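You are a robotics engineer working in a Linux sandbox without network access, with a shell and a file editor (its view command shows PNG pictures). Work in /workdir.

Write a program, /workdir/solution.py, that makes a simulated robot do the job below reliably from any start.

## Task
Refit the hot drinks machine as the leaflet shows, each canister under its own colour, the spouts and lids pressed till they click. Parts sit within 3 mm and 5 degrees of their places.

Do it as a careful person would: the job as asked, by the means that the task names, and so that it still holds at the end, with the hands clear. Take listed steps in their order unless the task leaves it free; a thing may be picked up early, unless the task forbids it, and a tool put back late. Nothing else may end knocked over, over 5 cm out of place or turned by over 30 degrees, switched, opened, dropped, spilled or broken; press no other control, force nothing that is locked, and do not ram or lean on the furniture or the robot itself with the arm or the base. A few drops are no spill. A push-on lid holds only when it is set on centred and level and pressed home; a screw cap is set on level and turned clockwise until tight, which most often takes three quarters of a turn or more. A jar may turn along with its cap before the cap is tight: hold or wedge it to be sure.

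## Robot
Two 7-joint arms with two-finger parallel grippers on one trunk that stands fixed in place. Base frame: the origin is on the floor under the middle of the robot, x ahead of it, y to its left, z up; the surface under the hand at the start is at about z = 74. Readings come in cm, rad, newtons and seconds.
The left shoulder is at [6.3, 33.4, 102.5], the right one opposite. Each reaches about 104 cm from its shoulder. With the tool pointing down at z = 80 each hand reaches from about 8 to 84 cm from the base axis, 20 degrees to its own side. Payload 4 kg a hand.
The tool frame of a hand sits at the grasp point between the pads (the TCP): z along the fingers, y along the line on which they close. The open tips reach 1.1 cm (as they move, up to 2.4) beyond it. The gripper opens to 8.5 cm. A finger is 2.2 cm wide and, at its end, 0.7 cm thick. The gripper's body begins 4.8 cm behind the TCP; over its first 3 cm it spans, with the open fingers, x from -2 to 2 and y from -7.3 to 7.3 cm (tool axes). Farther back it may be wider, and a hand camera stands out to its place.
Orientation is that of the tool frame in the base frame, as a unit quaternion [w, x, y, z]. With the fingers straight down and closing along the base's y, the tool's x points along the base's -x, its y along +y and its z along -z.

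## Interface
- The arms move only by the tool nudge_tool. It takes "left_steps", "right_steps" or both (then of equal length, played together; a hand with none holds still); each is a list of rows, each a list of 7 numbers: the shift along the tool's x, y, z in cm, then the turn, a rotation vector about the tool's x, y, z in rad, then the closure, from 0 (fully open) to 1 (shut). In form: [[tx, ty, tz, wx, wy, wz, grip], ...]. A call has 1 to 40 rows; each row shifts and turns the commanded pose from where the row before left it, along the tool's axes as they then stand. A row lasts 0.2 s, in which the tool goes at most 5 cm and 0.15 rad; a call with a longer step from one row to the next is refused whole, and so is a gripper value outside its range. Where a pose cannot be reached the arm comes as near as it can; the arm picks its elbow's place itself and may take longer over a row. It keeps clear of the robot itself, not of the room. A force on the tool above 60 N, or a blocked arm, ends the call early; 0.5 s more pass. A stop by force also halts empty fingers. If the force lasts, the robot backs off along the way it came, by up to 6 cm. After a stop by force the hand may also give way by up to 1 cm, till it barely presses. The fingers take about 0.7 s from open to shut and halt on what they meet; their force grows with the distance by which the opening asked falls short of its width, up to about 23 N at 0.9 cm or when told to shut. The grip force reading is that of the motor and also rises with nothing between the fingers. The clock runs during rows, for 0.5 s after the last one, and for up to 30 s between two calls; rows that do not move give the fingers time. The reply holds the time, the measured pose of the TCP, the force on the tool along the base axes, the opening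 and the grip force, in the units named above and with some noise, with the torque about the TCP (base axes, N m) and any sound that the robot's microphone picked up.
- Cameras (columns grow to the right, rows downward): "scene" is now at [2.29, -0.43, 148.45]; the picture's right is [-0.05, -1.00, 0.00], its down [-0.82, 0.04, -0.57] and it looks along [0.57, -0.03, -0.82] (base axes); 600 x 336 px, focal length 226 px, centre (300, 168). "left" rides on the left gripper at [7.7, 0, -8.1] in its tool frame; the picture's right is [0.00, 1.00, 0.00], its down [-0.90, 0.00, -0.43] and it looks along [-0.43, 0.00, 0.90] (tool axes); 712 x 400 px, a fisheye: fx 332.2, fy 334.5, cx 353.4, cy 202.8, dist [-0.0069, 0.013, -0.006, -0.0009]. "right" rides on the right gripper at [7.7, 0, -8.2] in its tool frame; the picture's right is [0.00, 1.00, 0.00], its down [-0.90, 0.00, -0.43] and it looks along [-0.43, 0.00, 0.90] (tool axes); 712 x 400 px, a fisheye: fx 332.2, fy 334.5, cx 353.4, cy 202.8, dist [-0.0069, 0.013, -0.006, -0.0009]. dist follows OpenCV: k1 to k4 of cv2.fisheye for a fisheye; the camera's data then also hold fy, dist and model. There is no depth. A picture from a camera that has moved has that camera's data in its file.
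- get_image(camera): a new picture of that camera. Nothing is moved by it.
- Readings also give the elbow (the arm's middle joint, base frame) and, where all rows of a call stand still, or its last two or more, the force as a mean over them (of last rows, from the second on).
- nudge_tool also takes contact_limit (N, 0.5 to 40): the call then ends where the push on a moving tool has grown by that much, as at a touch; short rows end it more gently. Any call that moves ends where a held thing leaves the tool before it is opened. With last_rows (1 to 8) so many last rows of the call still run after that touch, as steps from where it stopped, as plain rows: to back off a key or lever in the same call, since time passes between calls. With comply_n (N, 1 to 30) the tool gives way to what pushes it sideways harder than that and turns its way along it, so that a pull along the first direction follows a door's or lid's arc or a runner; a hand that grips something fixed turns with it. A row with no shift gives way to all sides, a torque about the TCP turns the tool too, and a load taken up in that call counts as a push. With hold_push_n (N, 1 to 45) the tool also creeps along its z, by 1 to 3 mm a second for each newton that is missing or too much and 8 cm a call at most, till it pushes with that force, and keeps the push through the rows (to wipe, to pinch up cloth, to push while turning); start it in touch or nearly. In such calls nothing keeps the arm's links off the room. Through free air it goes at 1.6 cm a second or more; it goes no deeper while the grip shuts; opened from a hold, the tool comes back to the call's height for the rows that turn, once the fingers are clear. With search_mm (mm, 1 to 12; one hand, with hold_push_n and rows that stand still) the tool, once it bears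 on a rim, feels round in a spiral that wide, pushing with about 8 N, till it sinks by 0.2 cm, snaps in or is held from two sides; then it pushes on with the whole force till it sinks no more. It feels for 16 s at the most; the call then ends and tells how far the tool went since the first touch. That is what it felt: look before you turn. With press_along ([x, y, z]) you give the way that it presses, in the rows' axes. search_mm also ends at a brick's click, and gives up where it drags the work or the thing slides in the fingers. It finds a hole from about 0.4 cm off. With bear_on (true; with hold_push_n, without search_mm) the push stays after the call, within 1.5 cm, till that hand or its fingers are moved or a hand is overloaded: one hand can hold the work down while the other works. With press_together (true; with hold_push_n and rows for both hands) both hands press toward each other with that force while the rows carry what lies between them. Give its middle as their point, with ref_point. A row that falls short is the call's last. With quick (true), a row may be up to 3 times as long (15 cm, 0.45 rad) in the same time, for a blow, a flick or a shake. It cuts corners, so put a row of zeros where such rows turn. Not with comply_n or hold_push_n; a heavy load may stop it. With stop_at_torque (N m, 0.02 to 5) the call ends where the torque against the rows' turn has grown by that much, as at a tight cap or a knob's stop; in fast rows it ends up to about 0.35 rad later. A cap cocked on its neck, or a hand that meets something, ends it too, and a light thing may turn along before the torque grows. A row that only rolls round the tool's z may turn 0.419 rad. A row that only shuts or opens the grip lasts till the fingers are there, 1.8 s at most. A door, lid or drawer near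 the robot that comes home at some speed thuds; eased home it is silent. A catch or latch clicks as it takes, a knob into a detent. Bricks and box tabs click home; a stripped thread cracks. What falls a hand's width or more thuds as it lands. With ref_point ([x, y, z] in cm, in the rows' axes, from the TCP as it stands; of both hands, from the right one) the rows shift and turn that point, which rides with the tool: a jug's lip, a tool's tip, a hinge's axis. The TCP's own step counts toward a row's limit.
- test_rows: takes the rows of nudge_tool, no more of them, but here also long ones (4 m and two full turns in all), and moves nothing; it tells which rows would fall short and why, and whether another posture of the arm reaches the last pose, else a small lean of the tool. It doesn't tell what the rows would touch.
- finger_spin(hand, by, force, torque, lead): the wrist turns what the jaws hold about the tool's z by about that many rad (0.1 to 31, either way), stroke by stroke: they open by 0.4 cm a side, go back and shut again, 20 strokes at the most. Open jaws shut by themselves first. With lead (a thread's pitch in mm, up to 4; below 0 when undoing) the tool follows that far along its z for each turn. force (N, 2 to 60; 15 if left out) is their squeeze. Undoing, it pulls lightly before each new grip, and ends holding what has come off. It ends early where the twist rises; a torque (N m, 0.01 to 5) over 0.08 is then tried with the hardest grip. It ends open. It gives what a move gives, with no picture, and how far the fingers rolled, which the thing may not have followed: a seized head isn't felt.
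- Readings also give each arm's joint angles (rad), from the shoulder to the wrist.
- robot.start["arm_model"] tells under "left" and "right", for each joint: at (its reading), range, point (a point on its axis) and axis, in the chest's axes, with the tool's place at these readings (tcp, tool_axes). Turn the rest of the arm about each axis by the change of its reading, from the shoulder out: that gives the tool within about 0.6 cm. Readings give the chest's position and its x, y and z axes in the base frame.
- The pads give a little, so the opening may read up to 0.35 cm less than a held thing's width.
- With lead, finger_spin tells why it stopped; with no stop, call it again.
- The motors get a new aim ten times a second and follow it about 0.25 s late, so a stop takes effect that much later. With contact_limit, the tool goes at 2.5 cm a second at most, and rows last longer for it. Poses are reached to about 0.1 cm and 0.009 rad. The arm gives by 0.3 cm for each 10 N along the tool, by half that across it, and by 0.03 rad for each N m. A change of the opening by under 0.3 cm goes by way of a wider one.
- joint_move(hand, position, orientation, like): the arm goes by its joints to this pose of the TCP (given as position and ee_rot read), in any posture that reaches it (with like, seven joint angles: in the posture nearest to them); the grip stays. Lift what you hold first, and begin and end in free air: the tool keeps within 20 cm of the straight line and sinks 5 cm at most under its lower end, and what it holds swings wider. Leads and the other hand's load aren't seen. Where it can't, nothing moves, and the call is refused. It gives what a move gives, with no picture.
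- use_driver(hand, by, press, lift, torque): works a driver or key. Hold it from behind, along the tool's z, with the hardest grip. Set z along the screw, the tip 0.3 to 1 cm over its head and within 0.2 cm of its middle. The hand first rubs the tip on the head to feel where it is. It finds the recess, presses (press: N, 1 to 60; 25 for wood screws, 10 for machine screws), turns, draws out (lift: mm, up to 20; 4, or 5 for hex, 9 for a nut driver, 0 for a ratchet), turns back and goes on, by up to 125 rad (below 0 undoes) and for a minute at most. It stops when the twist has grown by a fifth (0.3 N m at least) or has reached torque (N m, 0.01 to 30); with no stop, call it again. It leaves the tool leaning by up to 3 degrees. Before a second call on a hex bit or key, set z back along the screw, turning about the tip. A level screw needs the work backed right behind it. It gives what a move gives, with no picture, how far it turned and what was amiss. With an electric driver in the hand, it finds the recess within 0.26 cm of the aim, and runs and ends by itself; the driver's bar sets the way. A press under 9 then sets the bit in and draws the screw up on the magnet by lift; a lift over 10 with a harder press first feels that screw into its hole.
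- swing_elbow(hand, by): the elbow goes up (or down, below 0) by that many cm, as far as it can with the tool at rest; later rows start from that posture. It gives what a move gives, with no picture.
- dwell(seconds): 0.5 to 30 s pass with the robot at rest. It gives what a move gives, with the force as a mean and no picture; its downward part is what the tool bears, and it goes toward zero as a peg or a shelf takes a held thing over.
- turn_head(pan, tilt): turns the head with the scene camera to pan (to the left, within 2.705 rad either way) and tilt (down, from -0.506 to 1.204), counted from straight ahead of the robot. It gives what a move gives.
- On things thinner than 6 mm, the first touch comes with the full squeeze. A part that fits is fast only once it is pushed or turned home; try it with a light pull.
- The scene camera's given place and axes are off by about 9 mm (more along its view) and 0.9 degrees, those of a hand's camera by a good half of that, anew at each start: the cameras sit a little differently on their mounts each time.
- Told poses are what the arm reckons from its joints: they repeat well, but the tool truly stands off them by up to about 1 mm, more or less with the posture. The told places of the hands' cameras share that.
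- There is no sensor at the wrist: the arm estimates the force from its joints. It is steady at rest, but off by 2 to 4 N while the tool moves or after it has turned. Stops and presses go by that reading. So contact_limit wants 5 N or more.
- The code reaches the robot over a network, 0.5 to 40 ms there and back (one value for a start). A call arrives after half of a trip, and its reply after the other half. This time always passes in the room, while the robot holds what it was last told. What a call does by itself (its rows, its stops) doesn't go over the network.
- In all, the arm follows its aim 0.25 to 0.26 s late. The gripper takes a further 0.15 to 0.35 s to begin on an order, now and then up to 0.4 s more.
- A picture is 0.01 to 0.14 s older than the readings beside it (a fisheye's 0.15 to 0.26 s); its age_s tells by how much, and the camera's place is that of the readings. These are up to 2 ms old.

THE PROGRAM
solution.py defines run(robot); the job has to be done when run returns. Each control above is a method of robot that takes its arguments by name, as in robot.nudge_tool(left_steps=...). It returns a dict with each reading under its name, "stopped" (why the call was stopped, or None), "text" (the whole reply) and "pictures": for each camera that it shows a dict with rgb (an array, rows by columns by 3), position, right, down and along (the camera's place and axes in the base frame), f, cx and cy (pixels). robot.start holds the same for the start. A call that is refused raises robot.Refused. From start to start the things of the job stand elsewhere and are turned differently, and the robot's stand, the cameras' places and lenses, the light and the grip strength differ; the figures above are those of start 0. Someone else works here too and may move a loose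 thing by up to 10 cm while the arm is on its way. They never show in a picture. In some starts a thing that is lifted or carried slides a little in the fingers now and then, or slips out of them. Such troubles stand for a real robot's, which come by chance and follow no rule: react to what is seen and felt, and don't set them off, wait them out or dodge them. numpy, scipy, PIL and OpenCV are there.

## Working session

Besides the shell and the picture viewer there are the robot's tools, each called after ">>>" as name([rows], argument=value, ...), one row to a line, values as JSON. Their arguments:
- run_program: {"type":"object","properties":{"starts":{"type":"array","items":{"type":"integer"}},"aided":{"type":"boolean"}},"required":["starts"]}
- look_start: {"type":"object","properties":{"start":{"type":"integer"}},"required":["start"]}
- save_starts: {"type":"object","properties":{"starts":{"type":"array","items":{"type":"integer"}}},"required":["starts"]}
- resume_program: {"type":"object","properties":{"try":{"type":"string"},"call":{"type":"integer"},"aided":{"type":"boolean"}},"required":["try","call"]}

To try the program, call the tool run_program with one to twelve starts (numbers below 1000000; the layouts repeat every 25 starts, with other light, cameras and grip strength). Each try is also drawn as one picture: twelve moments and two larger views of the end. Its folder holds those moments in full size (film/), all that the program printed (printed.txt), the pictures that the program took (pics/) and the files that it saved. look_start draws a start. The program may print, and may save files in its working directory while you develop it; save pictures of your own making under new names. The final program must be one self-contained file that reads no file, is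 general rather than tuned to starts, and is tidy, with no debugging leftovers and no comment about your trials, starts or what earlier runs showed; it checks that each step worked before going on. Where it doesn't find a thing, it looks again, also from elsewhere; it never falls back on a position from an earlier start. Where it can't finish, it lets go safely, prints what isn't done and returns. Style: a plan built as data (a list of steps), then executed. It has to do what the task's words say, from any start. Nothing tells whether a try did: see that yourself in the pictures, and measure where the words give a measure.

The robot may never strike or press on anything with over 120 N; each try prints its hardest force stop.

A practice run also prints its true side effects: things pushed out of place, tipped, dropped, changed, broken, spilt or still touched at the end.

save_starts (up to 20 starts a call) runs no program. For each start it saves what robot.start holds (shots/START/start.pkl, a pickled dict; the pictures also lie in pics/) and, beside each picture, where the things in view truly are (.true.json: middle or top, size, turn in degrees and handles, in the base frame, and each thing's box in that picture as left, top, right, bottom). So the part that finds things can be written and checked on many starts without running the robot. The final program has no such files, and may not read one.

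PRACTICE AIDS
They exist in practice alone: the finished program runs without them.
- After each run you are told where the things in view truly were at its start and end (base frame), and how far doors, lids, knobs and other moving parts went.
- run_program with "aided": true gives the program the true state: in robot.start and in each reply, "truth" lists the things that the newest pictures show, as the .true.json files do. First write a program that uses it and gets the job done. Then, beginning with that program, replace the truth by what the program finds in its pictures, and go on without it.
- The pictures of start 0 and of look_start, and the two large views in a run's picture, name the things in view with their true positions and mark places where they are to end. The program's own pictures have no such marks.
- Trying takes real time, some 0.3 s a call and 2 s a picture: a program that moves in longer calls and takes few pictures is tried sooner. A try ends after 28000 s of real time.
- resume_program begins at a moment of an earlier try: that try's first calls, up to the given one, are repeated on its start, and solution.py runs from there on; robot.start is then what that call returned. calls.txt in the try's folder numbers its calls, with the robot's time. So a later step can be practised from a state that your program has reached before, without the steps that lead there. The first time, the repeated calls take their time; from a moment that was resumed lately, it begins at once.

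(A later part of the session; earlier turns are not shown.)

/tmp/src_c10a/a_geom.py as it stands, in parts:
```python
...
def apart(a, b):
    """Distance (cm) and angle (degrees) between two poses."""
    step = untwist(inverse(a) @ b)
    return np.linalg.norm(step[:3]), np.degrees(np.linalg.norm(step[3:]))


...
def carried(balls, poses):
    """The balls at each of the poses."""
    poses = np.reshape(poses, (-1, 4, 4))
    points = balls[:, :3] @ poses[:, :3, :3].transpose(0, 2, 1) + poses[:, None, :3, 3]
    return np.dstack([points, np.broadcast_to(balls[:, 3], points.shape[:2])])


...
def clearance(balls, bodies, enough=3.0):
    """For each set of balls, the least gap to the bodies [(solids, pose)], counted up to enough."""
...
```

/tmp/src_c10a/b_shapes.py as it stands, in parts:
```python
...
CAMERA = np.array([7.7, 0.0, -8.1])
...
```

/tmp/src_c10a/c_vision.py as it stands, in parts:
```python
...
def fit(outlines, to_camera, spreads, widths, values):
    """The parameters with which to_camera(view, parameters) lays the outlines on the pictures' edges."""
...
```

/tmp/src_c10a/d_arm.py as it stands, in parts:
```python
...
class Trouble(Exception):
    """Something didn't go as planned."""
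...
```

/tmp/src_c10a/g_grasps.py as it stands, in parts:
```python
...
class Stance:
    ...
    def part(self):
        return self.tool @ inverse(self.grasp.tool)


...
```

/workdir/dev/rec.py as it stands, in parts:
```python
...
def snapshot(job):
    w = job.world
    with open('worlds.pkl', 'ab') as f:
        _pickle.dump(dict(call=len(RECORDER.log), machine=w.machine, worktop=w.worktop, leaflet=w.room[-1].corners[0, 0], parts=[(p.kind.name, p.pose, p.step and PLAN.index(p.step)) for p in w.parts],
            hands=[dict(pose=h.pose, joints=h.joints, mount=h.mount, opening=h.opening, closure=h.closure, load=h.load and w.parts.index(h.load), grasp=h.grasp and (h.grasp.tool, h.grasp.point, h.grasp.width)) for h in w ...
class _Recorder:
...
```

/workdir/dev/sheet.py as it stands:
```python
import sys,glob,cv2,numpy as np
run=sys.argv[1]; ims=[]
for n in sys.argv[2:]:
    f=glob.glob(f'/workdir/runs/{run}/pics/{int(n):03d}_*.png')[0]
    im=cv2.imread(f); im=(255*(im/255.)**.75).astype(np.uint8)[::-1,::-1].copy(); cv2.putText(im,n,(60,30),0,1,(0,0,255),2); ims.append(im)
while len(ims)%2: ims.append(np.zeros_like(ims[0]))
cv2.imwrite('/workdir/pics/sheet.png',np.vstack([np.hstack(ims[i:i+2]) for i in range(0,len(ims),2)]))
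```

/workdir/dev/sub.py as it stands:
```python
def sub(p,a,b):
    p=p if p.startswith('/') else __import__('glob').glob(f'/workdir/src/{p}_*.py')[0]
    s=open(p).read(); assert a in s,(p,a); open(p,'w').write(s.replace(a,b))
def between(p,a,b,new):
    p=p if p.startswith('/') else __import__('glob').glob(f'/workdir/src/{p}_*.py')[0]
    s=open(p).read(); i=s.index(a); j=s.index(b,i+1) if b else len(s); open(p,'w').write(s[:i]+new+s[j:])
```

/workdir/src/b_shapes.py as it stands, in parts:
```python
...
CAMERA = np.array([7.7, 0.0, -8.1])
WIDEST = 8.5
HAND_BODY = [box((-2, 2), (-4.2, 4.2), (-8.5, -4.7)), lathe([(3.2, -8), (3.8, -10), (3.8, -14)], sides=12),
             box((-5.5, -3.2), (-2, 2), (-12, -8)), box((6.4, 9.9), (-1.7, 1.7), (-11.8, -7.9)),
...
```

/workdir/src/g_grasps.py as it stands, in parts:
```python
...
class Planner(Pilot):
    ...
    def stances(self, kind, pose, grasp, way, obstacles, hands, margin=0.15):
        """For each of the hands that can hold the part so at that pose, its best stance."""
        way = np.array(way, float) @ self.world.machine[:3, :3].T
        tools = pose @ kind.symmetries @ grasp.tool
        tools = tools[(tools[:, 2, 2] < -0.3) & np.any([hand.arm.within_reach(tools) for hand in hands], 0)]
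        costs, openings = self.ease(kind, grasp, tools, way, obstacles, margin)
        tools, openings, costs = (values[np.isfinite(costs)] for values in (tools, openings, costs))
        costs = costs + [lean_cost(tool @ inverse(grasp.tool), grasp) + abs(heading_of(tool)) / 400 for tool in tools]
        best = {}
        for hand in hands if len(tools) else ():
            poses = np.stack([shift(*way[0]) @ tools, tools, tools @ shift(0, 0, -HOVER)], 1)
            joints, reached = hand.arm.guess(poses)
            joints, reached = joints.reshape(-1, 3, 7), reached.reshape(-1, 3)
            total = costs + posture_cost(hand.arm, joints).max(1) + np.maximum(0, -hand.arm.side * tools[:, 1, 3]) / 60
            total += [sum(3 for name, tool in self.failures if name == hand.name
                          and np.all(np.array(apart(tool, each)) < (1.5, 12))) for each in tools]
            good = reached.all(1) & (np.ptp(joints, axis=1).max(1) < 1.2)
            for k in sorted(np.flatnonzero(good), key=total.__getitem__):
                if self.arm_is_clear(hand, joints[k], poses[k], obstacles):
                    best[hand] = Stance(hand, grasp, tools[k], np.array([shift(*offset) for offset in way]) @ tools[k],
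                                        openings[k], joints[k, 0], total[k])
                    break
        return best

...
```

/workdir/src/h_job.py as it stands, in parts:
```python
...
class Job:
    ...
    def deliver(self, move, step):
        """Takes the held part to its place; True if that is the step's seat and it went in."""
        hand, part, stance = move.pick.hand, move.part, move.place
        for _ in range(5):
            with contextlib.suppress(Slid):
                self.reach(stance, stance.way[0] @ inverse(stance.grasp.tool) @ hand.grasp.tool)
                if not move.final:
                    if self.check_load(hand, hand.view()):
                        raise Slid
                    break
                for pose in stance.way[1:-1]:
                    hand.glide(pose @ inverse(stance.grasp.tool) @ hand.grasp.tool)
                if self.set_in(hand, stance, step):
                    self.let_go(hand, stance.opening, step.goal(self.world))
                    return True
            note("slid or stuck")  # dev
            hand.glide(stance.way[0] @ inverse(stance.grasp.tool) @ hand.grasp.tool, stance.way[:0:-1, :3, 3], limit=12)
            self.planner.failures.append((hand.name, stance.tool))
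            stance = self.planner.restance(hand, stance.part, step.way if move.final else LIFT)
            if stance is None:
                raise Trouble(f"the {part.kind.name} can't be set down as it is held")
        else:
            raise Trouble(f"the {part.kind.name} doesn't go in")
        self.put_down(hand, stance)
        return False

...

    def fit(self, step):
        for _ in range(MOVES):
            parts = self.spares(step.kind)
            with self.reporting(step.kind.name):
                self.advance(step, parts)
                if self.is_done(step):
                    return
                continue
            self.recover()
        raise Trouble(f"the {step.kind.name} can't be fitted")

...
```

View /workdir/pics/sheet.png

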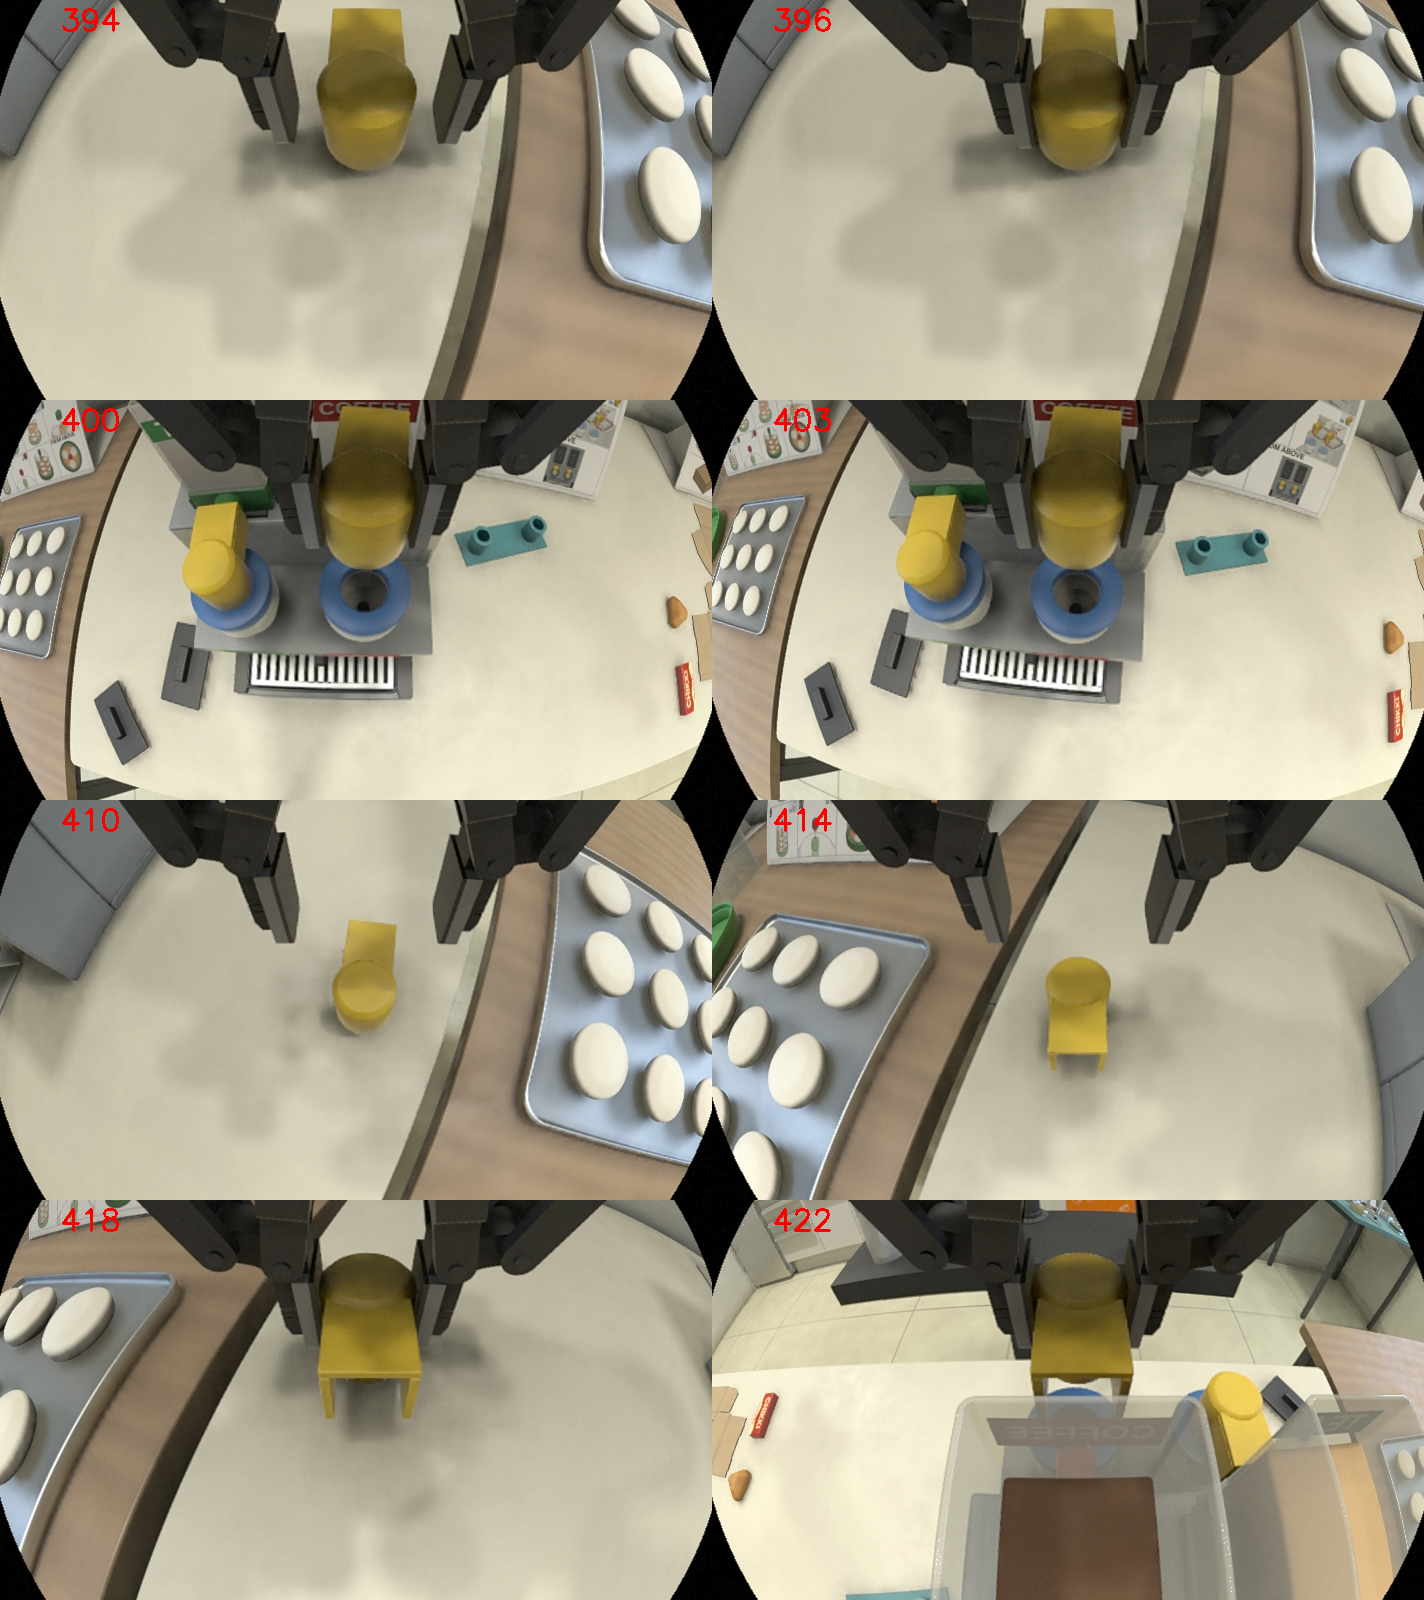

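```bash
cd /workdir; python3 dev/sheet.py 022_start204 424 426 433 447 449 606 608 626
```

```text
(no output)
```

View /workdir/pics/sheet.png

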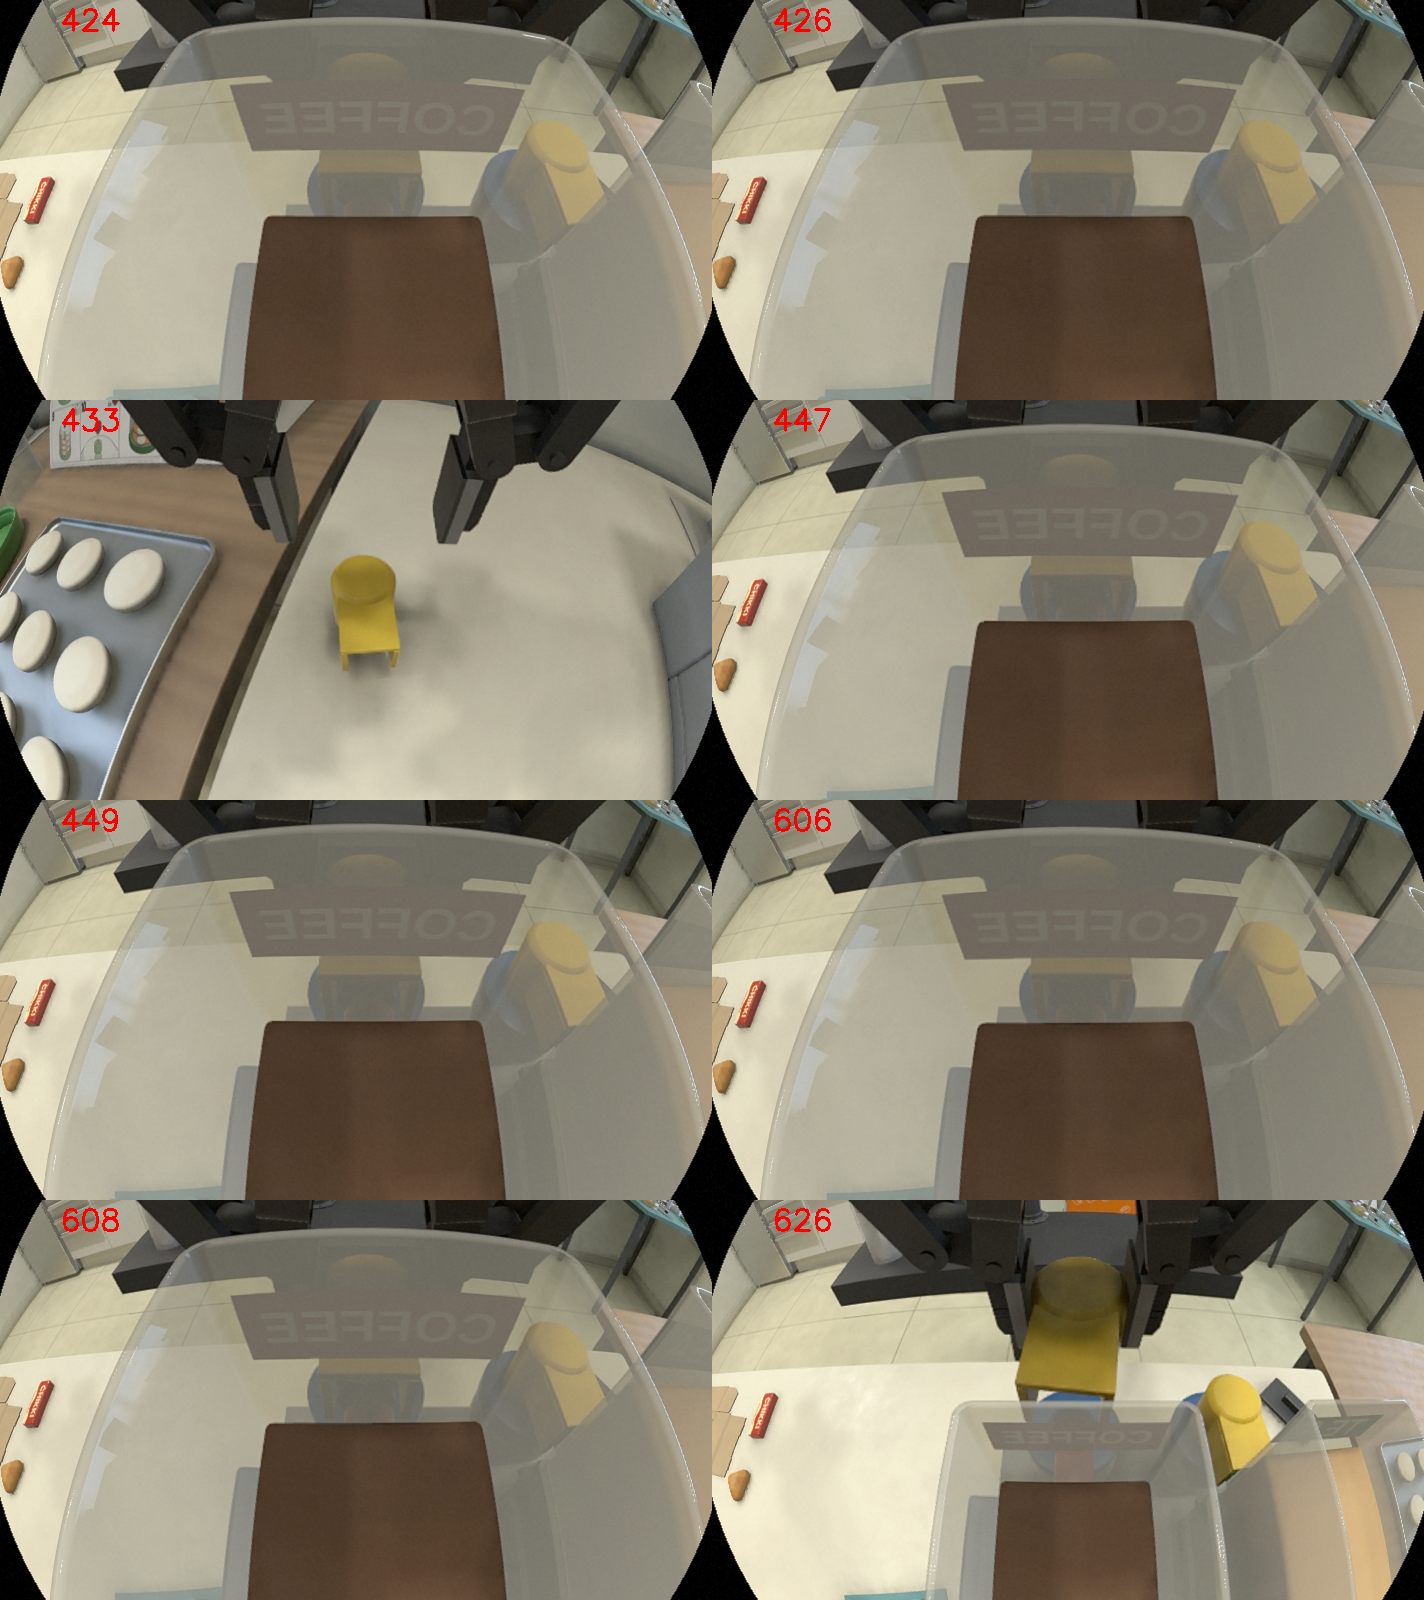

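```bash
cd /workdir; for s in 205 209 210 211 201; do echo $s; ls runs/022_start$s/pics | grep png | sed 's/.png//; s/_left/L/; s/_right/R/' | tr '\n' ' '; echo; done; cat dev/t5.py; cat dev/plantest.py; cat dev/eng.py
```

```text
205
000L 000R 000_scene 008L 011L 015L 018L 022L 029R 034R 038R 041R 045R 053L 057L 062L 073R 075R 077R 084R 086R 106L 111L 114L 116L 121L 123L 142L 152R 154R 156R 160R 163R 174R 180R 182R 184R 190R 192R 197R 202R 204R 206R 210R 213R 217R 220R 222R 224R 229R 231R 235R 239R 241R 243R 247R 249R 254R 258R 260R 262R 273R 278R 281R 286R 288R 290R 296R 298R 302R 311L 313L 315L 319L 325L 330L 332L 334L 340L 342L 350L 353L 355L 357L 363L 367L 369L 373L 377L 380L 382L 387L 391L 393L 397L 402L 404L 406L 411L 413L 417L 425R 427R 429R 434R 436R 440R 446L 449L 451L 455L 457L 462L 469R 471R 474R 479R 481R 486R 
209
000L 000R 000_scene 008L 011L 015L 019L 022L 030R 034R 039R 042R 046R 053R 055R 058R 063R 065R 085L 091L 094L 096L 101L 104L 122L 130R 132R 134R 140R 146R 148R 153R 158R 160R 162R 168R 174R 177R 179R 181R 187R 189R 194R 199R 201R 203R 207R 210R 214R 220R 222R 224R 231R 235R 237R 241R 246R 248R 250R 255R 258R 262R 267R 270R 272R 277R 279R 283R 291L 293L 295L 298L 300L 307L 311L 314L 319L 322L 324L 327L 329L 334L 338L 341L 347L 349L 351L 355L 357L 361L 366L 368L 370L 374L 379L 388R 390R 392R 396R 398R 402R 411L 413L 415L 420L 422L 426L 434R 436R 438R 442R 444R 448R 452R 455R 457R 462R 464R 469R 472R 474R 476R 480R 484R 487R 492R 
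210
000L 000R 000_scene 008L 011L 015L 019L 022L 029R 032R 036R 040R 043R 053L 055L 058L 064L 069L 071L 093R 099R 101R 103R 109R 111R 130R 135R 137R 139R 144R 146R 152R 155R 157R 160R 164R 166R 172R 180L 182L 185L 190L 192L 197L 203R 206R 208R 212R 214R 218R 225L 227L 230L 245R 249R 253R 260L 263L 265L 269L 271L 275L 284R 286R 288R 294R 296R 300R 308L 310L 312L 317L 322L 326L 328L 330L 335L 337L 341L 347L 349L 351L 356L 362L 366L 368L 370L 374L 376L 380L 386L 388L 390L 394L 398L 400L 404L 407L 409L 414L 418L 422L 426L 428L 430L 435L 437L 441L 446L 448L 450L 454L 456L 462L 466L 468L 470L 474L 476L 481L 
211
000L 000R 000_scene 007L 010L 014L 017L 021L 030R 033R 037R 040R 044R 049R 052R 054R 060R 062R 083L 089L 092L 094L 099L 102L 120L 130R 132R 134R 140R 142R 148R 153R 155R 158R 169R 172R 175R 181R 183R 185R 191R 196R 201R 203R 205R 211R 213R 218R 224R 226R 228R 232R 234R 238R 244R 246R 248R 252R 255R 259R 262R 264R 266R 273R 275R 279R 285R 287R 289R 294R 299R 301R 305R 313L 315L 317L 321L 323L 327L 332L 334L 336L 340L 345L 353R 355R 357R 361R 363R 367R 375L 377L 379L 384L 386L 390L 399R 401R 403R 408R 410R 415R 420R 422R 424R 428R 430R 435R 443L 445L 447L 451L 456L 463R 465R 467R 472R 474R 479R 
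201
000L 000R 000_scene 007L 011L 014L 018L 021L 027R 031R 034R 038R 042R 047R 053R 057R 059R 061R 067R 069R 092L 098L 101L 103L 109L 111L 129L 138R 140R 142R 148R 150R 157R 163R 165R 167R 173R 175R 180R 185R 187R 189R 193R 196R 200R 204R 207R 209R 213R 215R 219R 223R 225R 227R 233R 235R 239R 244R 246R 248R 254R 257R 261R 270L 272L 274L 280L 285L 293R 295R 297R 302R 304R 308R 315L 317L 319L 323L 329L 335R 337R 339R 343R 345R 349R 358L 360L 362L 367L 369L 374L 377L 379L 381L 385L 387L 391L 396L 398L 400L 404L 406L 411L 420R 422R 424R 429R 431R 436R 
from plantest import *
def go(a):
    run,call=a.split(':'); J=restore(run,int(call)); W,P=J.world,J.planner; P.failures=[]; t0=time.time()
    step=next(s for s in PLAN if not J.is_done(s)); out=[a]
    for n in range(4):
        parts=[p for p in W.loose if p.kind is step.kind]; m=P.plan(parts,step)
        if m is None: out.append('FAIL'); break
        out.append(f"{m.part.kind.name} {m.pick.hand.name} {desc(m.pick)}>{desc(m.place)} w{m.pick.grasp.width} c{m.cost:.0f} up{m.place.part[2,2]:.1f};"); m.part.pose=m.place.part
        if m.final: break
    return ' '.join(out)+f' [{time.time()-t0:.0f}s]'
if __name__=='__main__':
    from multiprocessing import Pool
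    for o in Pool(2).imap(go,sys.argv[1:]): print(o,flush=True)
from eng import *
import time
M=pickle.load(open('machines.pkl','rb'))
def trueworld(s):
    start=pickle.load(open(f'/workdir/shots/{s}/start.pkl','rb')); K=Kin(start); hands=[Hand(K,h) for h in HANDS]
    T=[truepose(t) for t in shottruth(s)]; W=World(hands,[k for k,p in T]); W.machine=shift(*M[s])
    for part,(k,p) in zip(W.parts,T): part.pose=p
    W.mark_out()
    return W
def desc(st): return '%d/%d'%(heading_of(st.tool),np.degrees(np.arctan2(-st.tool[2,0],-st.tool[2,2])))
def run1(s):
    W=trueworld(s); P=Planner(W); out=[f'{s}:']; t0=time.time()
    for step in PLAN:
        for k in range(4):
            parts=[p for p in W.loose if p.kind is step.kind]; t=time.time()
            m=P.plan(parts,step)
            if m is None: out.append(f'FAIL({step.kind.name})'); parts[0].pose=step.goal(W); parts[0].step=step; break
            m.part.pose=m.place.part
            if VERBOSE or m.cost>4.5 or not m.final or time.time()-t>10: out.append(f"{'' if m.final else 'ASIDE '}{m.part.kind.name[:5]} {m.pick.hand.name[0]} {desc(m.pick)}>{desc(m.place)} w{m.pick.grasp.width} g{m.pick.grasp.cost:.1f} c{m.cost:.1f} {time.time()-t:.0f}s;")
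            if m.final: m.part.step=step; m.part.pose=m.part.pose if not step.slides else W.machine@shift(*step.seat); break
    return ' '.join(out)+f' [{time.time()-t0:.0f}s]'
VERBOSE='-v' in sys.argv
if __name__=='__main__':
    from multiprocessing import Pool
    for o in Pool(2).imap(run1,[int(a) for a in sys.argv[1:] if a!='-v'] or range(25)): print(o,flush=True)
import glob,pickle,json,sys
for _f in sorted(glob.glob('/workdir/src/[a-z]_*.py')): exec(compile(open(_f).read(),_f,'exec'))
from base import quat_R
def note(*a): print(*a)
def truth(*a): return ''
def show(im,f='/tmp/v.png'): cv2.imwrite(f,np.ascontiguousarray(im[:,:,::-1]))
def sheet(ims,k):
    ims=list(ims)
    while len(ims)%k: ims.append(ims[0]*0)
    return np.vstack([np.hstack(ims[i:i+k]) for i in range(0,len(ims),k)])
def oldviews(run,X=None):
    out=[]
    for n,h,r in pickle.load(open(f'/workdir/runs/{run}/shots.pkl','rb')):
        v=View(r['pictures'][h],h,np.eye(4),8.53); v.name=n
        CT=np.eye(4); CT[:3,:3]=np.array([[0,-0.9028,-0.43],[1,0,0],[0,-0.43,0.9028]]); CT[:3,3]=(7.69,0.04,-8.15) if h=='right' else (7.69,-0.07,-8.1)
        v.tool=v.told@inverse(CT)
        if X: v.pose=v.told@twist(X[h])
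        out.append(v)
    return out
def draw(view,items,k=2,crop=None,gamma=0.7,width=1.5):
    """items: (outline, pose)"""
    im=(255*(view.rgb/255.)**gamma).astype(np.uint8)
    im=cv2.resize(im,None,fx=k,fy=k,interpolation=cv2.INTER_CUBIC); allp=[]
    for o,pose in items:
        if not len(o.points): continue
        px,n,off,st=o.match(inverse(view.pose)@pose,width); allp.append(px)
        for p,f,s in zip(px,off,st):
            cv2.circle(im,tuple(int(v) for v in np.round(((p+.5)*k-.5)*4)),5,(0,255,0) if s>0 and abs(f)<1 else (255,0,0),-1,cv2.LINE_AA,2)
    if crop:
        P=np.concatenate(allp)*k if allp else np.array([[300.,200],[400,300]])*k
        c=(P.min(0)+P.max(0))/2; h=max((P.max(0)-P.min(0)).max()*0.62,30)
        M=np.array([[crop/2/h,0,crop/2-c[0]*crop/2/h],[0,crop/2/h,crop/2-c[1]*crop/2/h]])
        im=cv2.warpAffine(im,M,(crop,crop),flags=cv2.INTER_AREA)
    return im[::-1,::-1]
def pose_of(d,h):
    P=shift(*d[h+'_position']); P[:3,:3]=quat_R(d[h+'_ee_rot']); return P
def startviews(s):
    d=pickle.load(open(f'/workdir/shots/{s}/start.pkl','rb'))
    return [View(d['pictures'][h],h,pose_of(d,h),d[h+'_grip_width']) for h in HANDS]
np.set_printoptions(suppress=True, linewidth=200, precision=3)
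def unpack(r):
    if not isinstance(r, dict) or not r.get('pictures'): return r
    return {**r, 'pictures': {c: {**p, 'rgb': cv2.imdecode(p['rgb'],1)} for c, p in r['pictures'].items()}}
def loadlog(run):
    run=f'/workdir/runs/{run}'
    start,log=pickle.load(open(run+'/log.pkl','rb'))
    return unpack(start),[(n,k,unpack(r)) for n,k,r in log]
class Replay:
    class Refused(Exception): pass
    def __init__(s,run): s.start,s.log=loadlog(run); s.i=0
    def __getattr__(s,name):
        def call(**k):
            n,kk,r=s.log[s.i]; s.i+=1
            assert n==name,(s.i,n,name)
            if isinstance(r,tuple): raise s.Refused(r[1])
            return r
        return call
class Kin:
    """kinematic stand-in for the robot: no pictures but those of the start"""
    class Refused(Exception): pass
    def __init__(s,start):
        s.start=start; s.state={k:v for k,v in start.items() if k!='pictures'}; s.A={h:Arm(start,h) for h in HANDS}; s.rowcount=0; s.trace=[]
        s.P={h:pose_of(start,h) for h in HANDS}
    def put(s,h,P,q):
        s.P[h]=P; s.state={**s.state,h+'_position':list(P[:3,3]),h+'_ee_rot':list(np.roll(Rotation.from_matrix(P[:3,:3]).as_quat(),1)),h+'_joint angles':list(q),'stopped':None}
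    def nudge_tool(s,**k):
        for h in HANDS:
            if h+'_steps' not in k: continue
            P=s.P[h]; q=np.array(s.state[h+'_joint angles'])
            for r in k[h+'_steps']:
                assert np.linalg.norm(r[:3])<=5 and np.linalg.norm(r[3:6])<=.15,r
                P=P@twist(np.array(r[:6])); (q,),(ok,)=s.A[h].solve(P,q,10,0.0); s.rowcount+=1; s.trace.append((h,P,q))
                if not ok: print('KIN short',h,np.round(q,2))
            s.put(h,P,q); s.state[h+'_grip_width']=8.5*(1-r[6])
        return s.state
    def test_rows(s,**k): return {'text':'every row is in reach'}
    def joint_move(s,hand,position,orientation,like):
        s.put(hand,s.A[hand].forward(like)[0][0],like); return s.state
    def get_image(s,camera): return s.start
class FakeHand:
    camera=Hand.camera
    def __init__(s,n): s.name=n; s.mount=np.zeros(6)
def correct(V):
    for v in V: v.pose=v.tool@v.hand.camera
def logviews(run):
    start,log=loadlog(run); last=start; H={h:FakeHand(h) for h in HANDS}
    def view(r,h):
        H[h].pose,H[h].opening=pose_of(last,h),last[h+'_grip_width']; p=r['pictures'][h]
        if r is start: H[h].told=inverse(H[h].pose)@placed(p['position'],[p[a] for a in('right','down','along')])
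        v=View(p,H[h]); v.truth=r.get('truth'); v.call=0; v.joints=last[h+'_joint angles']; return v
    V=[view(start,h) for h in HANDS]
    for i,(n,k,r) in enumerate(log):
        if isinstance(r,tuple): continue
        if n=='get_image': V.append(view(r,k['camera'])); V[-1].call=i+1
        elif 'left_position' in r: last=r
    return start,V
def calibrated(run,n=12):
    start,V=logviews(run); W=World([v.hand for v in V[:2]],[HOLDER]+[s.kind for s in PLAN]); any(W.find_machine(v) for v in V[:2])
    import io,contextlib
    with contextlib.redirect_stdout(io.StringIO()):
        for v in V[:n]: correct([v]); W.calibrate(v)
    correct(V); return W,V
RUNS=['011_start%d'%s for s in (2,4,5,7,8,9,17,18,20,22)]+['010_start1']
def surveyed(run):
    start,V=logviews(run); W=World([FakeHand(h) for h in HANDS],[HOLDER,TRAY,GRILLE,TEA,COFFEE]+[SPOUT,FUNNEL,TRAP,CHUTE,LID]*2); W.machine,m=pickle.load(open(f'/workdir/dev/cal_{run}.pkl','rb'))
    for h,x in zip(W.hands,m): h.mount=x
    W.correct(V); return W,V
def truths(V):
    T={}
    for v in V:
        for t in v.truth or []:
            if 'size' in t: T[(t['name'],tuple(t['centre']))]=t
    return list(T.values())
KINDOF={'drip tray':TRAY,'drip grille':GRILLE,'whipper spout':SPOUT,'mixing funnel':FUNNEL,'steam trap':TRAP,'tea canister':TEA,'coffee canister':COFFEE,'powder chute':CHUTE,'canister lid':LID,'spout holder':HOLDER}
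def truepose(t):
    k=KINDOF[t['name']]; c=t['centre']; P=shift(c[0],c[1],t['foot_top_z'][0])@turn('z',t['yaw']+90)
    if k in (TEA,COFFEE): P=P@shift(1.35)
    if k is CHUTE: P=P@shift(-1.2)
    if k is SPOUT and t['tilt']>45: P=shift(*c)@turn('z',t['yaw'])@turn('x' if t['tilt']<135 else 'y',t['tilt'])@shift(0,0,-2.3)
    return k,P
def shottruth(s):
    T={}
    for f in glob.glob(f'/workdir/shots/{s}/pics/*.true.json'):
        for t in json.load(open(f))['things']:
            if t['name'] in KINDOF: T[tuple(t['centre'])]=t
    return list(T.values())
def runworld(run):
    """views of a run with the mounts that it found"""
    import re
    start,V=logviews(run); line=next(l for l in open(f'/workdir/runs/{run}/notes.txt') if ' machine [' in l)
    nums=[float(x) for x in re.findall(r'-?\d+\.\d*(?:e-?\d+)?',line.split('machine')[1])]
    if run<'015': return calibrated(run)
    W=World([v.hand for v in V[:2]],[]); W.machine=shift(*nums[:3])@turn('z',nums[3]); W.hands[0].mount=np.array(nums[4:10]); W.hands[1].mount=np.array(nums[10:16]); correct(V)
    return W,V
def tposes(v,kind): return [truepose(t)[1] for t in v.truth or [] if KINDOF.get(t['name']) is kind]
def wire(view,bodies,k=2,gamma=.6):
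    im=(255*(view.rgb/255.)**gamma).astype(np.uint8); im=cv2.resize(im,None,fx=k,fy=k,interpolation=cv2.INTER_CUBIC)
    for (solids,pose),col in zip(bodies,[(255,0,0),(0,255,0),(0,160,255),(255,255,0)]*5):
        for s in solids:
            P=apply(pose,s.points); e=view.pose[:3,3]; d=np.linalg.norm(P-e,axis=1)
            hit=first_hit([*bodies,view.fingers()],e,unit(P-e))[0]
            for p in view.project(P[hit>d-0.05]): cv2.circle(im,tuple(int(v) for v in np.round(((p+.5)*k-.5)*4)),5,col,-1,cv2.LINE_AA,2)
    return im[::-1,::-1]
def snapshots(run):
    out=[]
    with open(f'/workdir/runs/{run}/worlds.pkl','rb') as f:
        while f.peek(1): out.append(pickle.load(f))
    return out
def restore(run,call,robot=None):
    """the job as it stood at the last snapshot up to that call"""
    S=[s for s in snapshots(run) if s['call']<=call][-1]; start=unpack(pickle.load(open(f'/workdir/runs/{run}/log.pkl','rb'))[0])
    J=Job(robot or Kin(start),PLAN); W=J.world; W.machine,W.worktop=S['machine'],S['worktop']; J.planner.failures=S['failures']; W.room=room_shape(S.get('leaflet',22.5))
    for p,(n,pose,st) in zip(W.parts,S['parts']): p.pose=pose; p.step=None if st is None else PLAN[st]
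    for h,d in zip(W.hands,S['hands']):
        h.pose,h.joints,h.mount,h.opening,h.closure=d['pose'],d['joints'],d['mount'],d['opening'],d['closure']; h.load=None if d['load'] is None else W.parts[d['load']]; h.grasp=d['grasp'] and Grasp(*d['grasp'])
        if robot is None: J.robot.put(h.name,h.pose,h.joints)
    return J
def snapshot(*a): pass
```

```bash
cd /workdir; python3 dev/sheet.py 022_start205 262 273 315 319 325 334 340 350
```

```text
(no output)
```

View /workdir/pics/sheet.png

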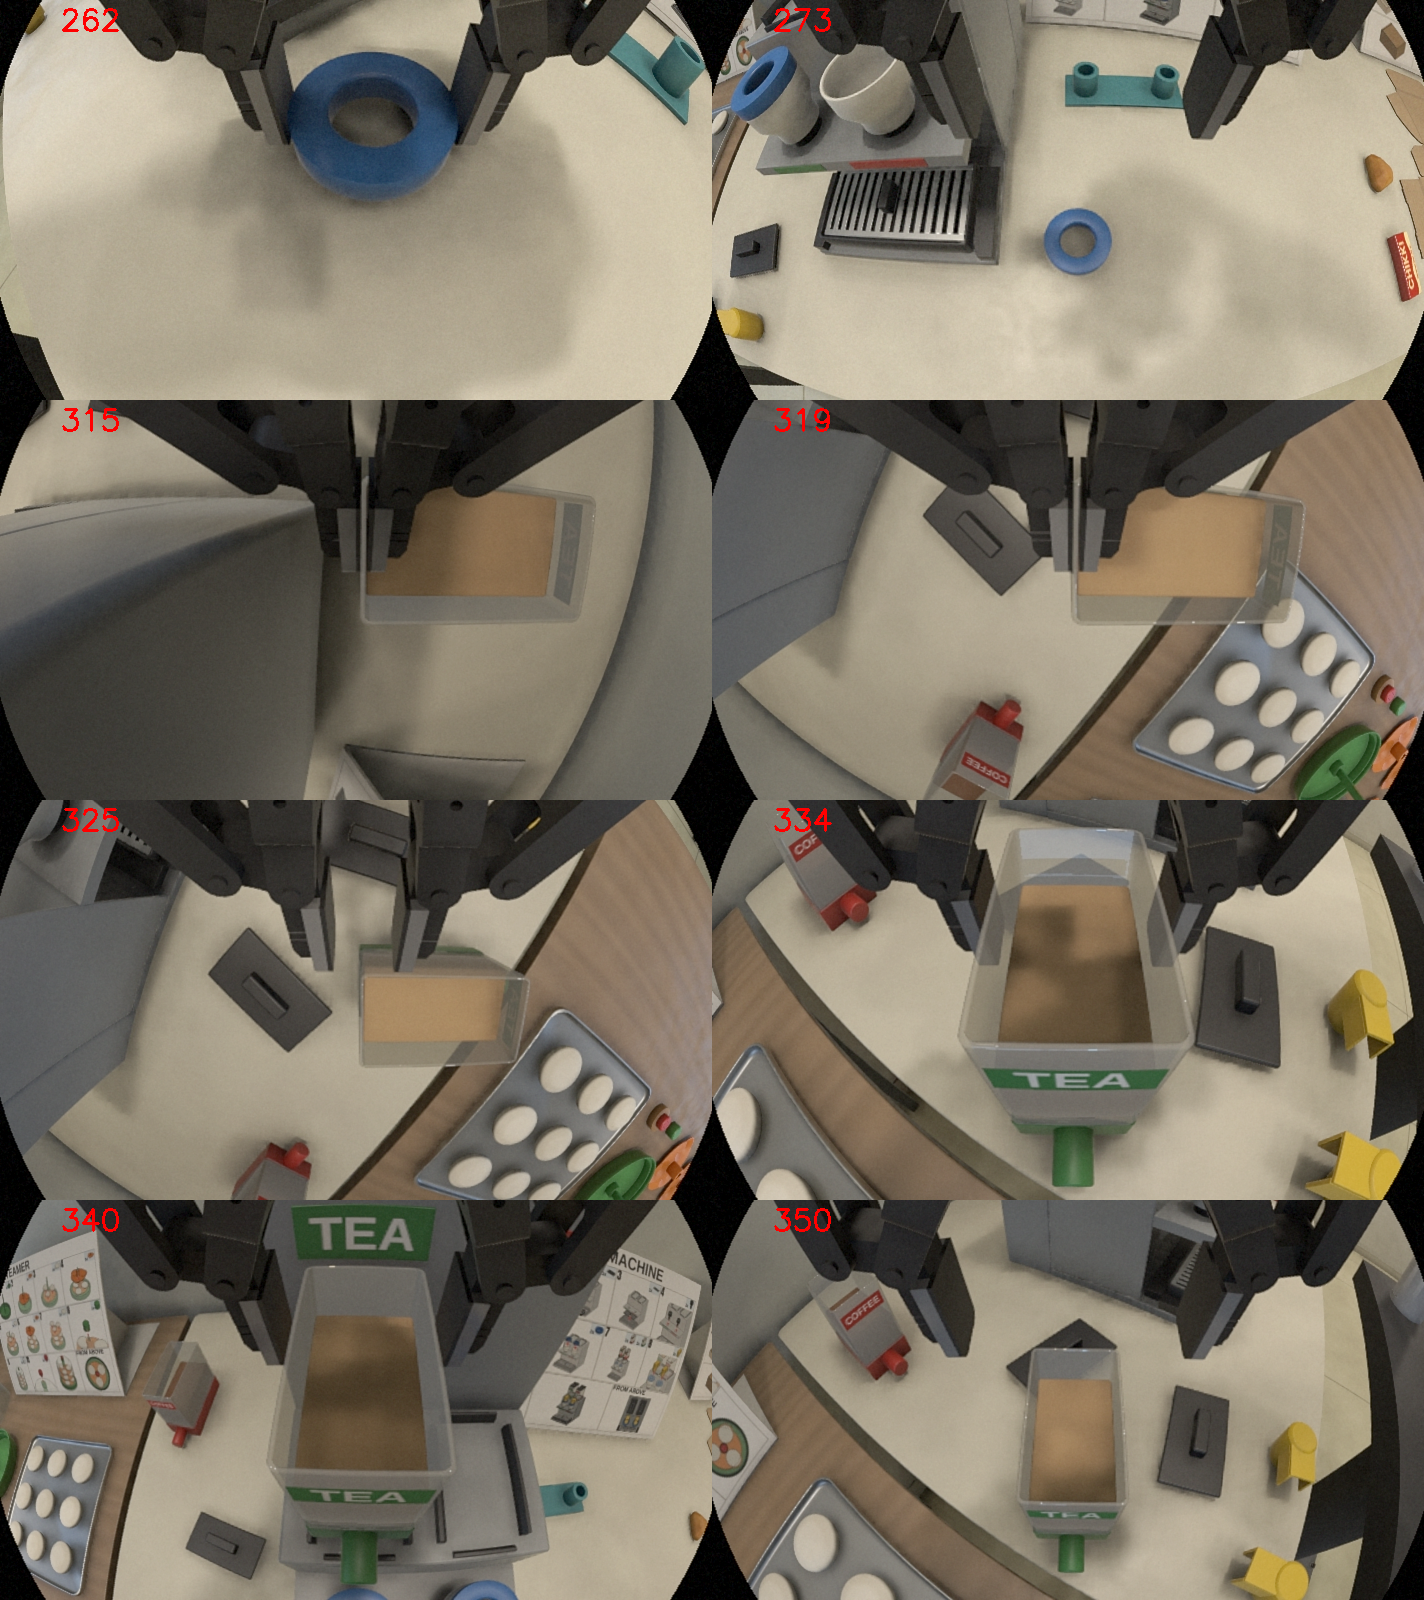

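```bash
cd /workdir; sed -n 1,50p src/g_grasps.py; grep -n "failures" src/*.py; nproc; (time dev/py plantest.py -v > /tmp/plan_before.txt) 2>&1 | tail -3; head -c 2500 /tmp/plan_before.txt
```

```text
# ---------------------------------------------------------------- grasps and moves

LEANS = (0, 8, 16, 24, 32, 38, 44, 50, 58, 70, 90, 110, 122, 135, 148, 164, 180)
BITES = (2.0, 1.4, 1.05, 0.75, 0.5, 0.25, 0.0)  # how far the fingertips reach past the point between the pads
LIFT = ((0, 0, 6), (0, 0, 1.5))
HOVER = 7.0


@dataclass(eq=False)
class Grasp:
    tool: np.ndarray  # the TCP in the part's frame
    point: tuple  # the point between the pads
    width: float
    cost: float = 0.0


@dataclass(eq=False)
class Stance:
    """A hand at a part that stands somewhere."""

    hand: Hand
    grasp: Grasp
    tool: np.ndarray
    way: np.ndarray  # poses of the tool by which the part comes in, the outermost first
    opening: float  # of the jaws when they come or go
    joints: np.ndarray  # at the outermost pose
    cost: float

    @property
    def part(self):
        return self.tool @ inverse(self.grasp.tool)


@dataclass(eq=False)
class Move:
    part: Part
    pick: Stance
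    place: Stance
    final: bool = True

    @property
    def cost(self):
        return self.pick.cost + self.place.cost + self.pick.grasp.cost


@functools.lru_cache(maxsize=None)
def grasps_by(kind, grip, slack):
    """All the ways to hold a part of that kind by that grip, if the fingers may be off to a side by the slack."""
    (low, high), frame, options = grip.heights, UPRIGHT if grip.frame is None else grip.frame, []
    face = np.array([(x, 0, z) for x in np.linspace(-1, 1, 21) * grip.half_length for z in np.arange(low, high, 0.05)])
src/f_planner.py:60:            failures = dict.fromkeys(spins, 0)
src/f_planner.py:62:                if failures[spin] > 5:
src/f_planner.py:74:                    failures[spin] += 1
src/g_grasps.py:90:        self.failures, self.known = [], {}
src/g_grasps.py:128:            total += [sum(3 for name, tool in self.failures if name == hand.name
src/h_job.py:61:            self.planner.failures.append((hand.name, stance.tool))
src/h_job.py:197:            self.planner.failures.append((hand.name, stance.tool))
src/h_job.py:203:            self.planner.failures.append((hand.name, tool))
src/h_job.py:323:            self.planner.failures.append((hand.name, stance.tool))
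2
Still running in the background as job /tmp/bash_jobs.1000/8f6a4b88ca80 (pid 11031).
```

```bash
cd /workdir; python3 - <<'E'
import sys
sys.path.insert(0,'/workdir/dev')
from sub import *
sub('b','''WIDEST = 8.5
''','''SIGHT = np.c_[np.linspace(1, 0.15, 18)[:, None] * CAMERA, np.full(18, 0.3)]  # balls from the camera to the fingertips
WIDEST = 8.5
''')
sub('g','''        self.failures, self.known = [], {}

''','''        self.shunned, self.known = [], {}

    def shun(self, hand, tool, dislike=3.0):
        """Makes that pose of the hand, and those close to it, less likely to be chosen again."""
        self.shunned.append((hand, tool, dislike))

''')
sub('g','''            total += [sum(3 for name, tool in self.failures if name == hand.name
                          and np.all(np.array(apart(tool, each)) < (1.5, 12))) for each in tools]
''','''            total += [sum(dislike for which, tool, dislike in self.shunned
                          if which is hand and np.all(np.array(apart(tool, each)) < (1.5, 12))) for each in tools]
''')
sub('g','''        best = {}
        for hand in hands if len(tools) else ():
''','''        if grasp.width and len(tools):
            costs += 5 * (clearance(carried(SIGHT, tools), obstacles, 0.1) < 0)
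        best = {}
        for hand in hands if len(tools) else ():
''')
sub('h','''            self.planner.failures.append((hand.name, stance.tool))
            raise Trouble(f"no free way''','''            self.planner.shun(hand, stance.tool)
            raise Trouble(f"no free way''')
sub('h','''            self.planner.failures.append((hand.name, stance.tool))
            raise Trouble(f"the {part.kind.name} has been moved")''','''            self.planner.shun(hand, stance.tool)
            raise Trouble(f"the {part.kind.name} has been moved")''')
sub('h','''            self.planner.failures.append((hand.name, tool))
''','''            self.planner.shun(hand, tool)
''')
sub('h','''            self.planner.failures.append((hand.name, stance.tool))
            stance = self''','''            stance = self''')
sub('h','''        for _ in range(5):
            with contextlib.suppress(Slid):
''','''        for _ in range(5):
            self.planner.shun(hand, stance.tool, 1.5)  # counts only if this try fails
            with contextlib.suppress(Slid):
''')
sub('h','''    def fit(self, step):
''','''    def fit(self, step):
        self.planner.shunned.clear()
''')
E
grep -n "shunned" src/*.py; sed -i 's/failures=job.planner.failures/failures=[]/' dev/rec.py; sed -i 's/ J.planner.failures=S\[.failures.\];//' dev/eng.py
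```

```text
src/g_grasps.py:90:        self.shunned, self.known = [], {}
src/g_grasps.py:94:        self.shunned.append((hand, tool, dislike))
src/g_grasps.py:134:            total += [sum(dislike for which, tool, dislike in self.shunned
src/g_grasps.py:173:    def spots(self, part, near, shunned=()):
src/g_grasps.py:179:        for point in shunned:
src/g_grasps.py:206:    def put_aside(self, part, way_out, limit, step=None, shunned=()):
src/g_grasps.py:210:        for spot in self.spots(part, near, shunned):
src/g_grasps.py:278:                _, move = self.put_aside(others[count - 1], LIFT, 12, shunned=(goal[:3, 3], part.pose[:3, 3]))
src/h_job.py:452:        self.planner.shunned.clear()
```

```bash
cd /workdir; sed -i 's/self\.shunned/self.dislikes/; s/planner\.shunned/planner.dislikes/' src/g_grasps.py src/h_job.py; grep -n "dislikes" src/*.py; wc -l /tmp/plan_before.txt; head -c 2000 /tmp/plan_before.txt; cat /tmp/bash_jobs.1000/8f6a4b88ca80/rc
```

```text
src/g_grasps.py:90:        self.dislikes, self.known = [], {}
src/g_grasps.py:94:        self.dislikes.append((hand, tool, dislike))
src/g_grasps.py:134:            total += [sum(dislike for which, tool, dislike in self.dislikes
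src/h_job.py:452:        self.planner.dislikes.clear()
18 /tmp/plan_before.txt
0: drip  r -88/0>89/0 w0.3 g0.1 c1.5 9s; grill l 1/24>0/15 w1.0 g0.4 c1.7 2s; spout r 23/0>0/0 w3.2 g0.2 c0.4 4s; spout r 25/0>0/0 w3.2 g0.2 c0.4 2s; funne r -21/0>0/0 w5.65 g0.0 c0.1 3s; funne r -24/0>0/0 w5.65 g0.0 c0.1 1s; steam r -26/0>0/0 w5.7 g0.9 c1.0 8s; steam r 111/7>0/7 w5.7 g0.9 c2.0 4s; tea c l 163/7>0/7 w5.6 g0.0 c0.9 5s; coffe r -178/7>0/7 w5.6 g0.0 c2.1 8s; chute l 87/0>0/0 w3.4 g0.1 c1.1 10s; chute l -129/0>0/0 w3.4 g0.2 c0.9 1s; lid l 74/-15>180/-15 w1.4 g0.5 c1.7 4s; lid l 172/-24>180/-24 w1.4 g0.7 c2.5 3s; [62s]
1: drip  r 84/0>89/0 w0.3 g0.2 c1.5 7s; grill l 177/24>0/15 w1.0 g0.4 c2.0 2s; spout r 24/0>0/0 w3.2 g0.2 c0.4 12s; spout r 73/24>0/24 w3.2 g0.8 c1.9 9s; funne r 28/0>0/0 w5.65 g0.0 c0.1 3s; funne r 66/0>0/0 w5.65 g0.0 c0.2 1s; steam r -8/0>0/0 w5.7 g0.9 c1.0 7s; steam r -28/0>0/0 w5.7 g0.9 c1.0 4s; ASIDE tea c l -79/16>-30/16 w0.2 g2.5 c3.7 94s; tea c r 59/16>0/16 w5.6 g0.0 c1.2 2s; ASIDE coffe l 174/-24>-150/-24 w0.2 g2.5 c4.7 55s; coffe r -59/7>0/7 w5.6 g0.0 c0.8 1s; chute l 165/0>0/0 w3.4 g0.2 c0.9 15s; chute l 88/0>0/0 w3.4 g0.2 c1.2 1s; lid l 81/-15>180/-15 w1.4 g0.5 c1.7 2s; lid r 86/16>0/16 w1.4 g0.5 c1.7 4s; [218s]
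2: drip  r 92/0>-90/0 w0.3 g0.1 c1.8 4s; grill r -7/24>0/15 w1.0 g0.4 c2.1 1s; spout r -10/0>0/0 w3.2 g0.2 c0.7 5s; spout r 67/0>0/0 w3.2 g0.2 c0.7 3s; funne r -24/0>0/0 w5.65 g0.0 c0.4 2s; funne l 90/16>14/16 w5.65 g0.0 c1.1 1s; steam l -4/0>15/0 w5.7 g0.9 c1.0 6s; steam l -1/0>0/0 w5.7 g0.9 c1.2 3s; tea c l -100/16>89/16 w0.2 g2.5 c3.5 7s; coffe l -8/0>0/0 w5.6 g0.0 c0.4 1s; chute l -179/0>0/0 w3.4 g0.2 c1.1 3s; chute r -73/0>0/0 w3.4 g0.2 c1.3 1s; lid l 174/0>0/0 w1.4 g0.4 c1.3 1s; lid l -70/0>0/0 w1.4 g0.4 c2.0 1s; [39s]
3: drip  r 54/0>-90/0 w0.3 g0.1 c1.9 3s; grill r 6/24>0/15 w1.0 g0.4 c2.5 1s; spout l -8/7>14/7 w3.2 g0.4 c1.3 10s; spout l 112/-8>165/-8 w3.2 g0.4 c1.4 5s; funne l 4/0>180/0 w5.65 g0.0 c0.7 3s; funne l 92/16>0/16 w5.65 g0.2 c1.7 2s; steam l -2/0>29/0 w5.7 g0.9 c1.0 5s; steam l 103/7>14/7 w5.7 g0.9 cat: /tmp/bash_jobs.1000/8f6a4b88ca80/rc: No such file or directory
```

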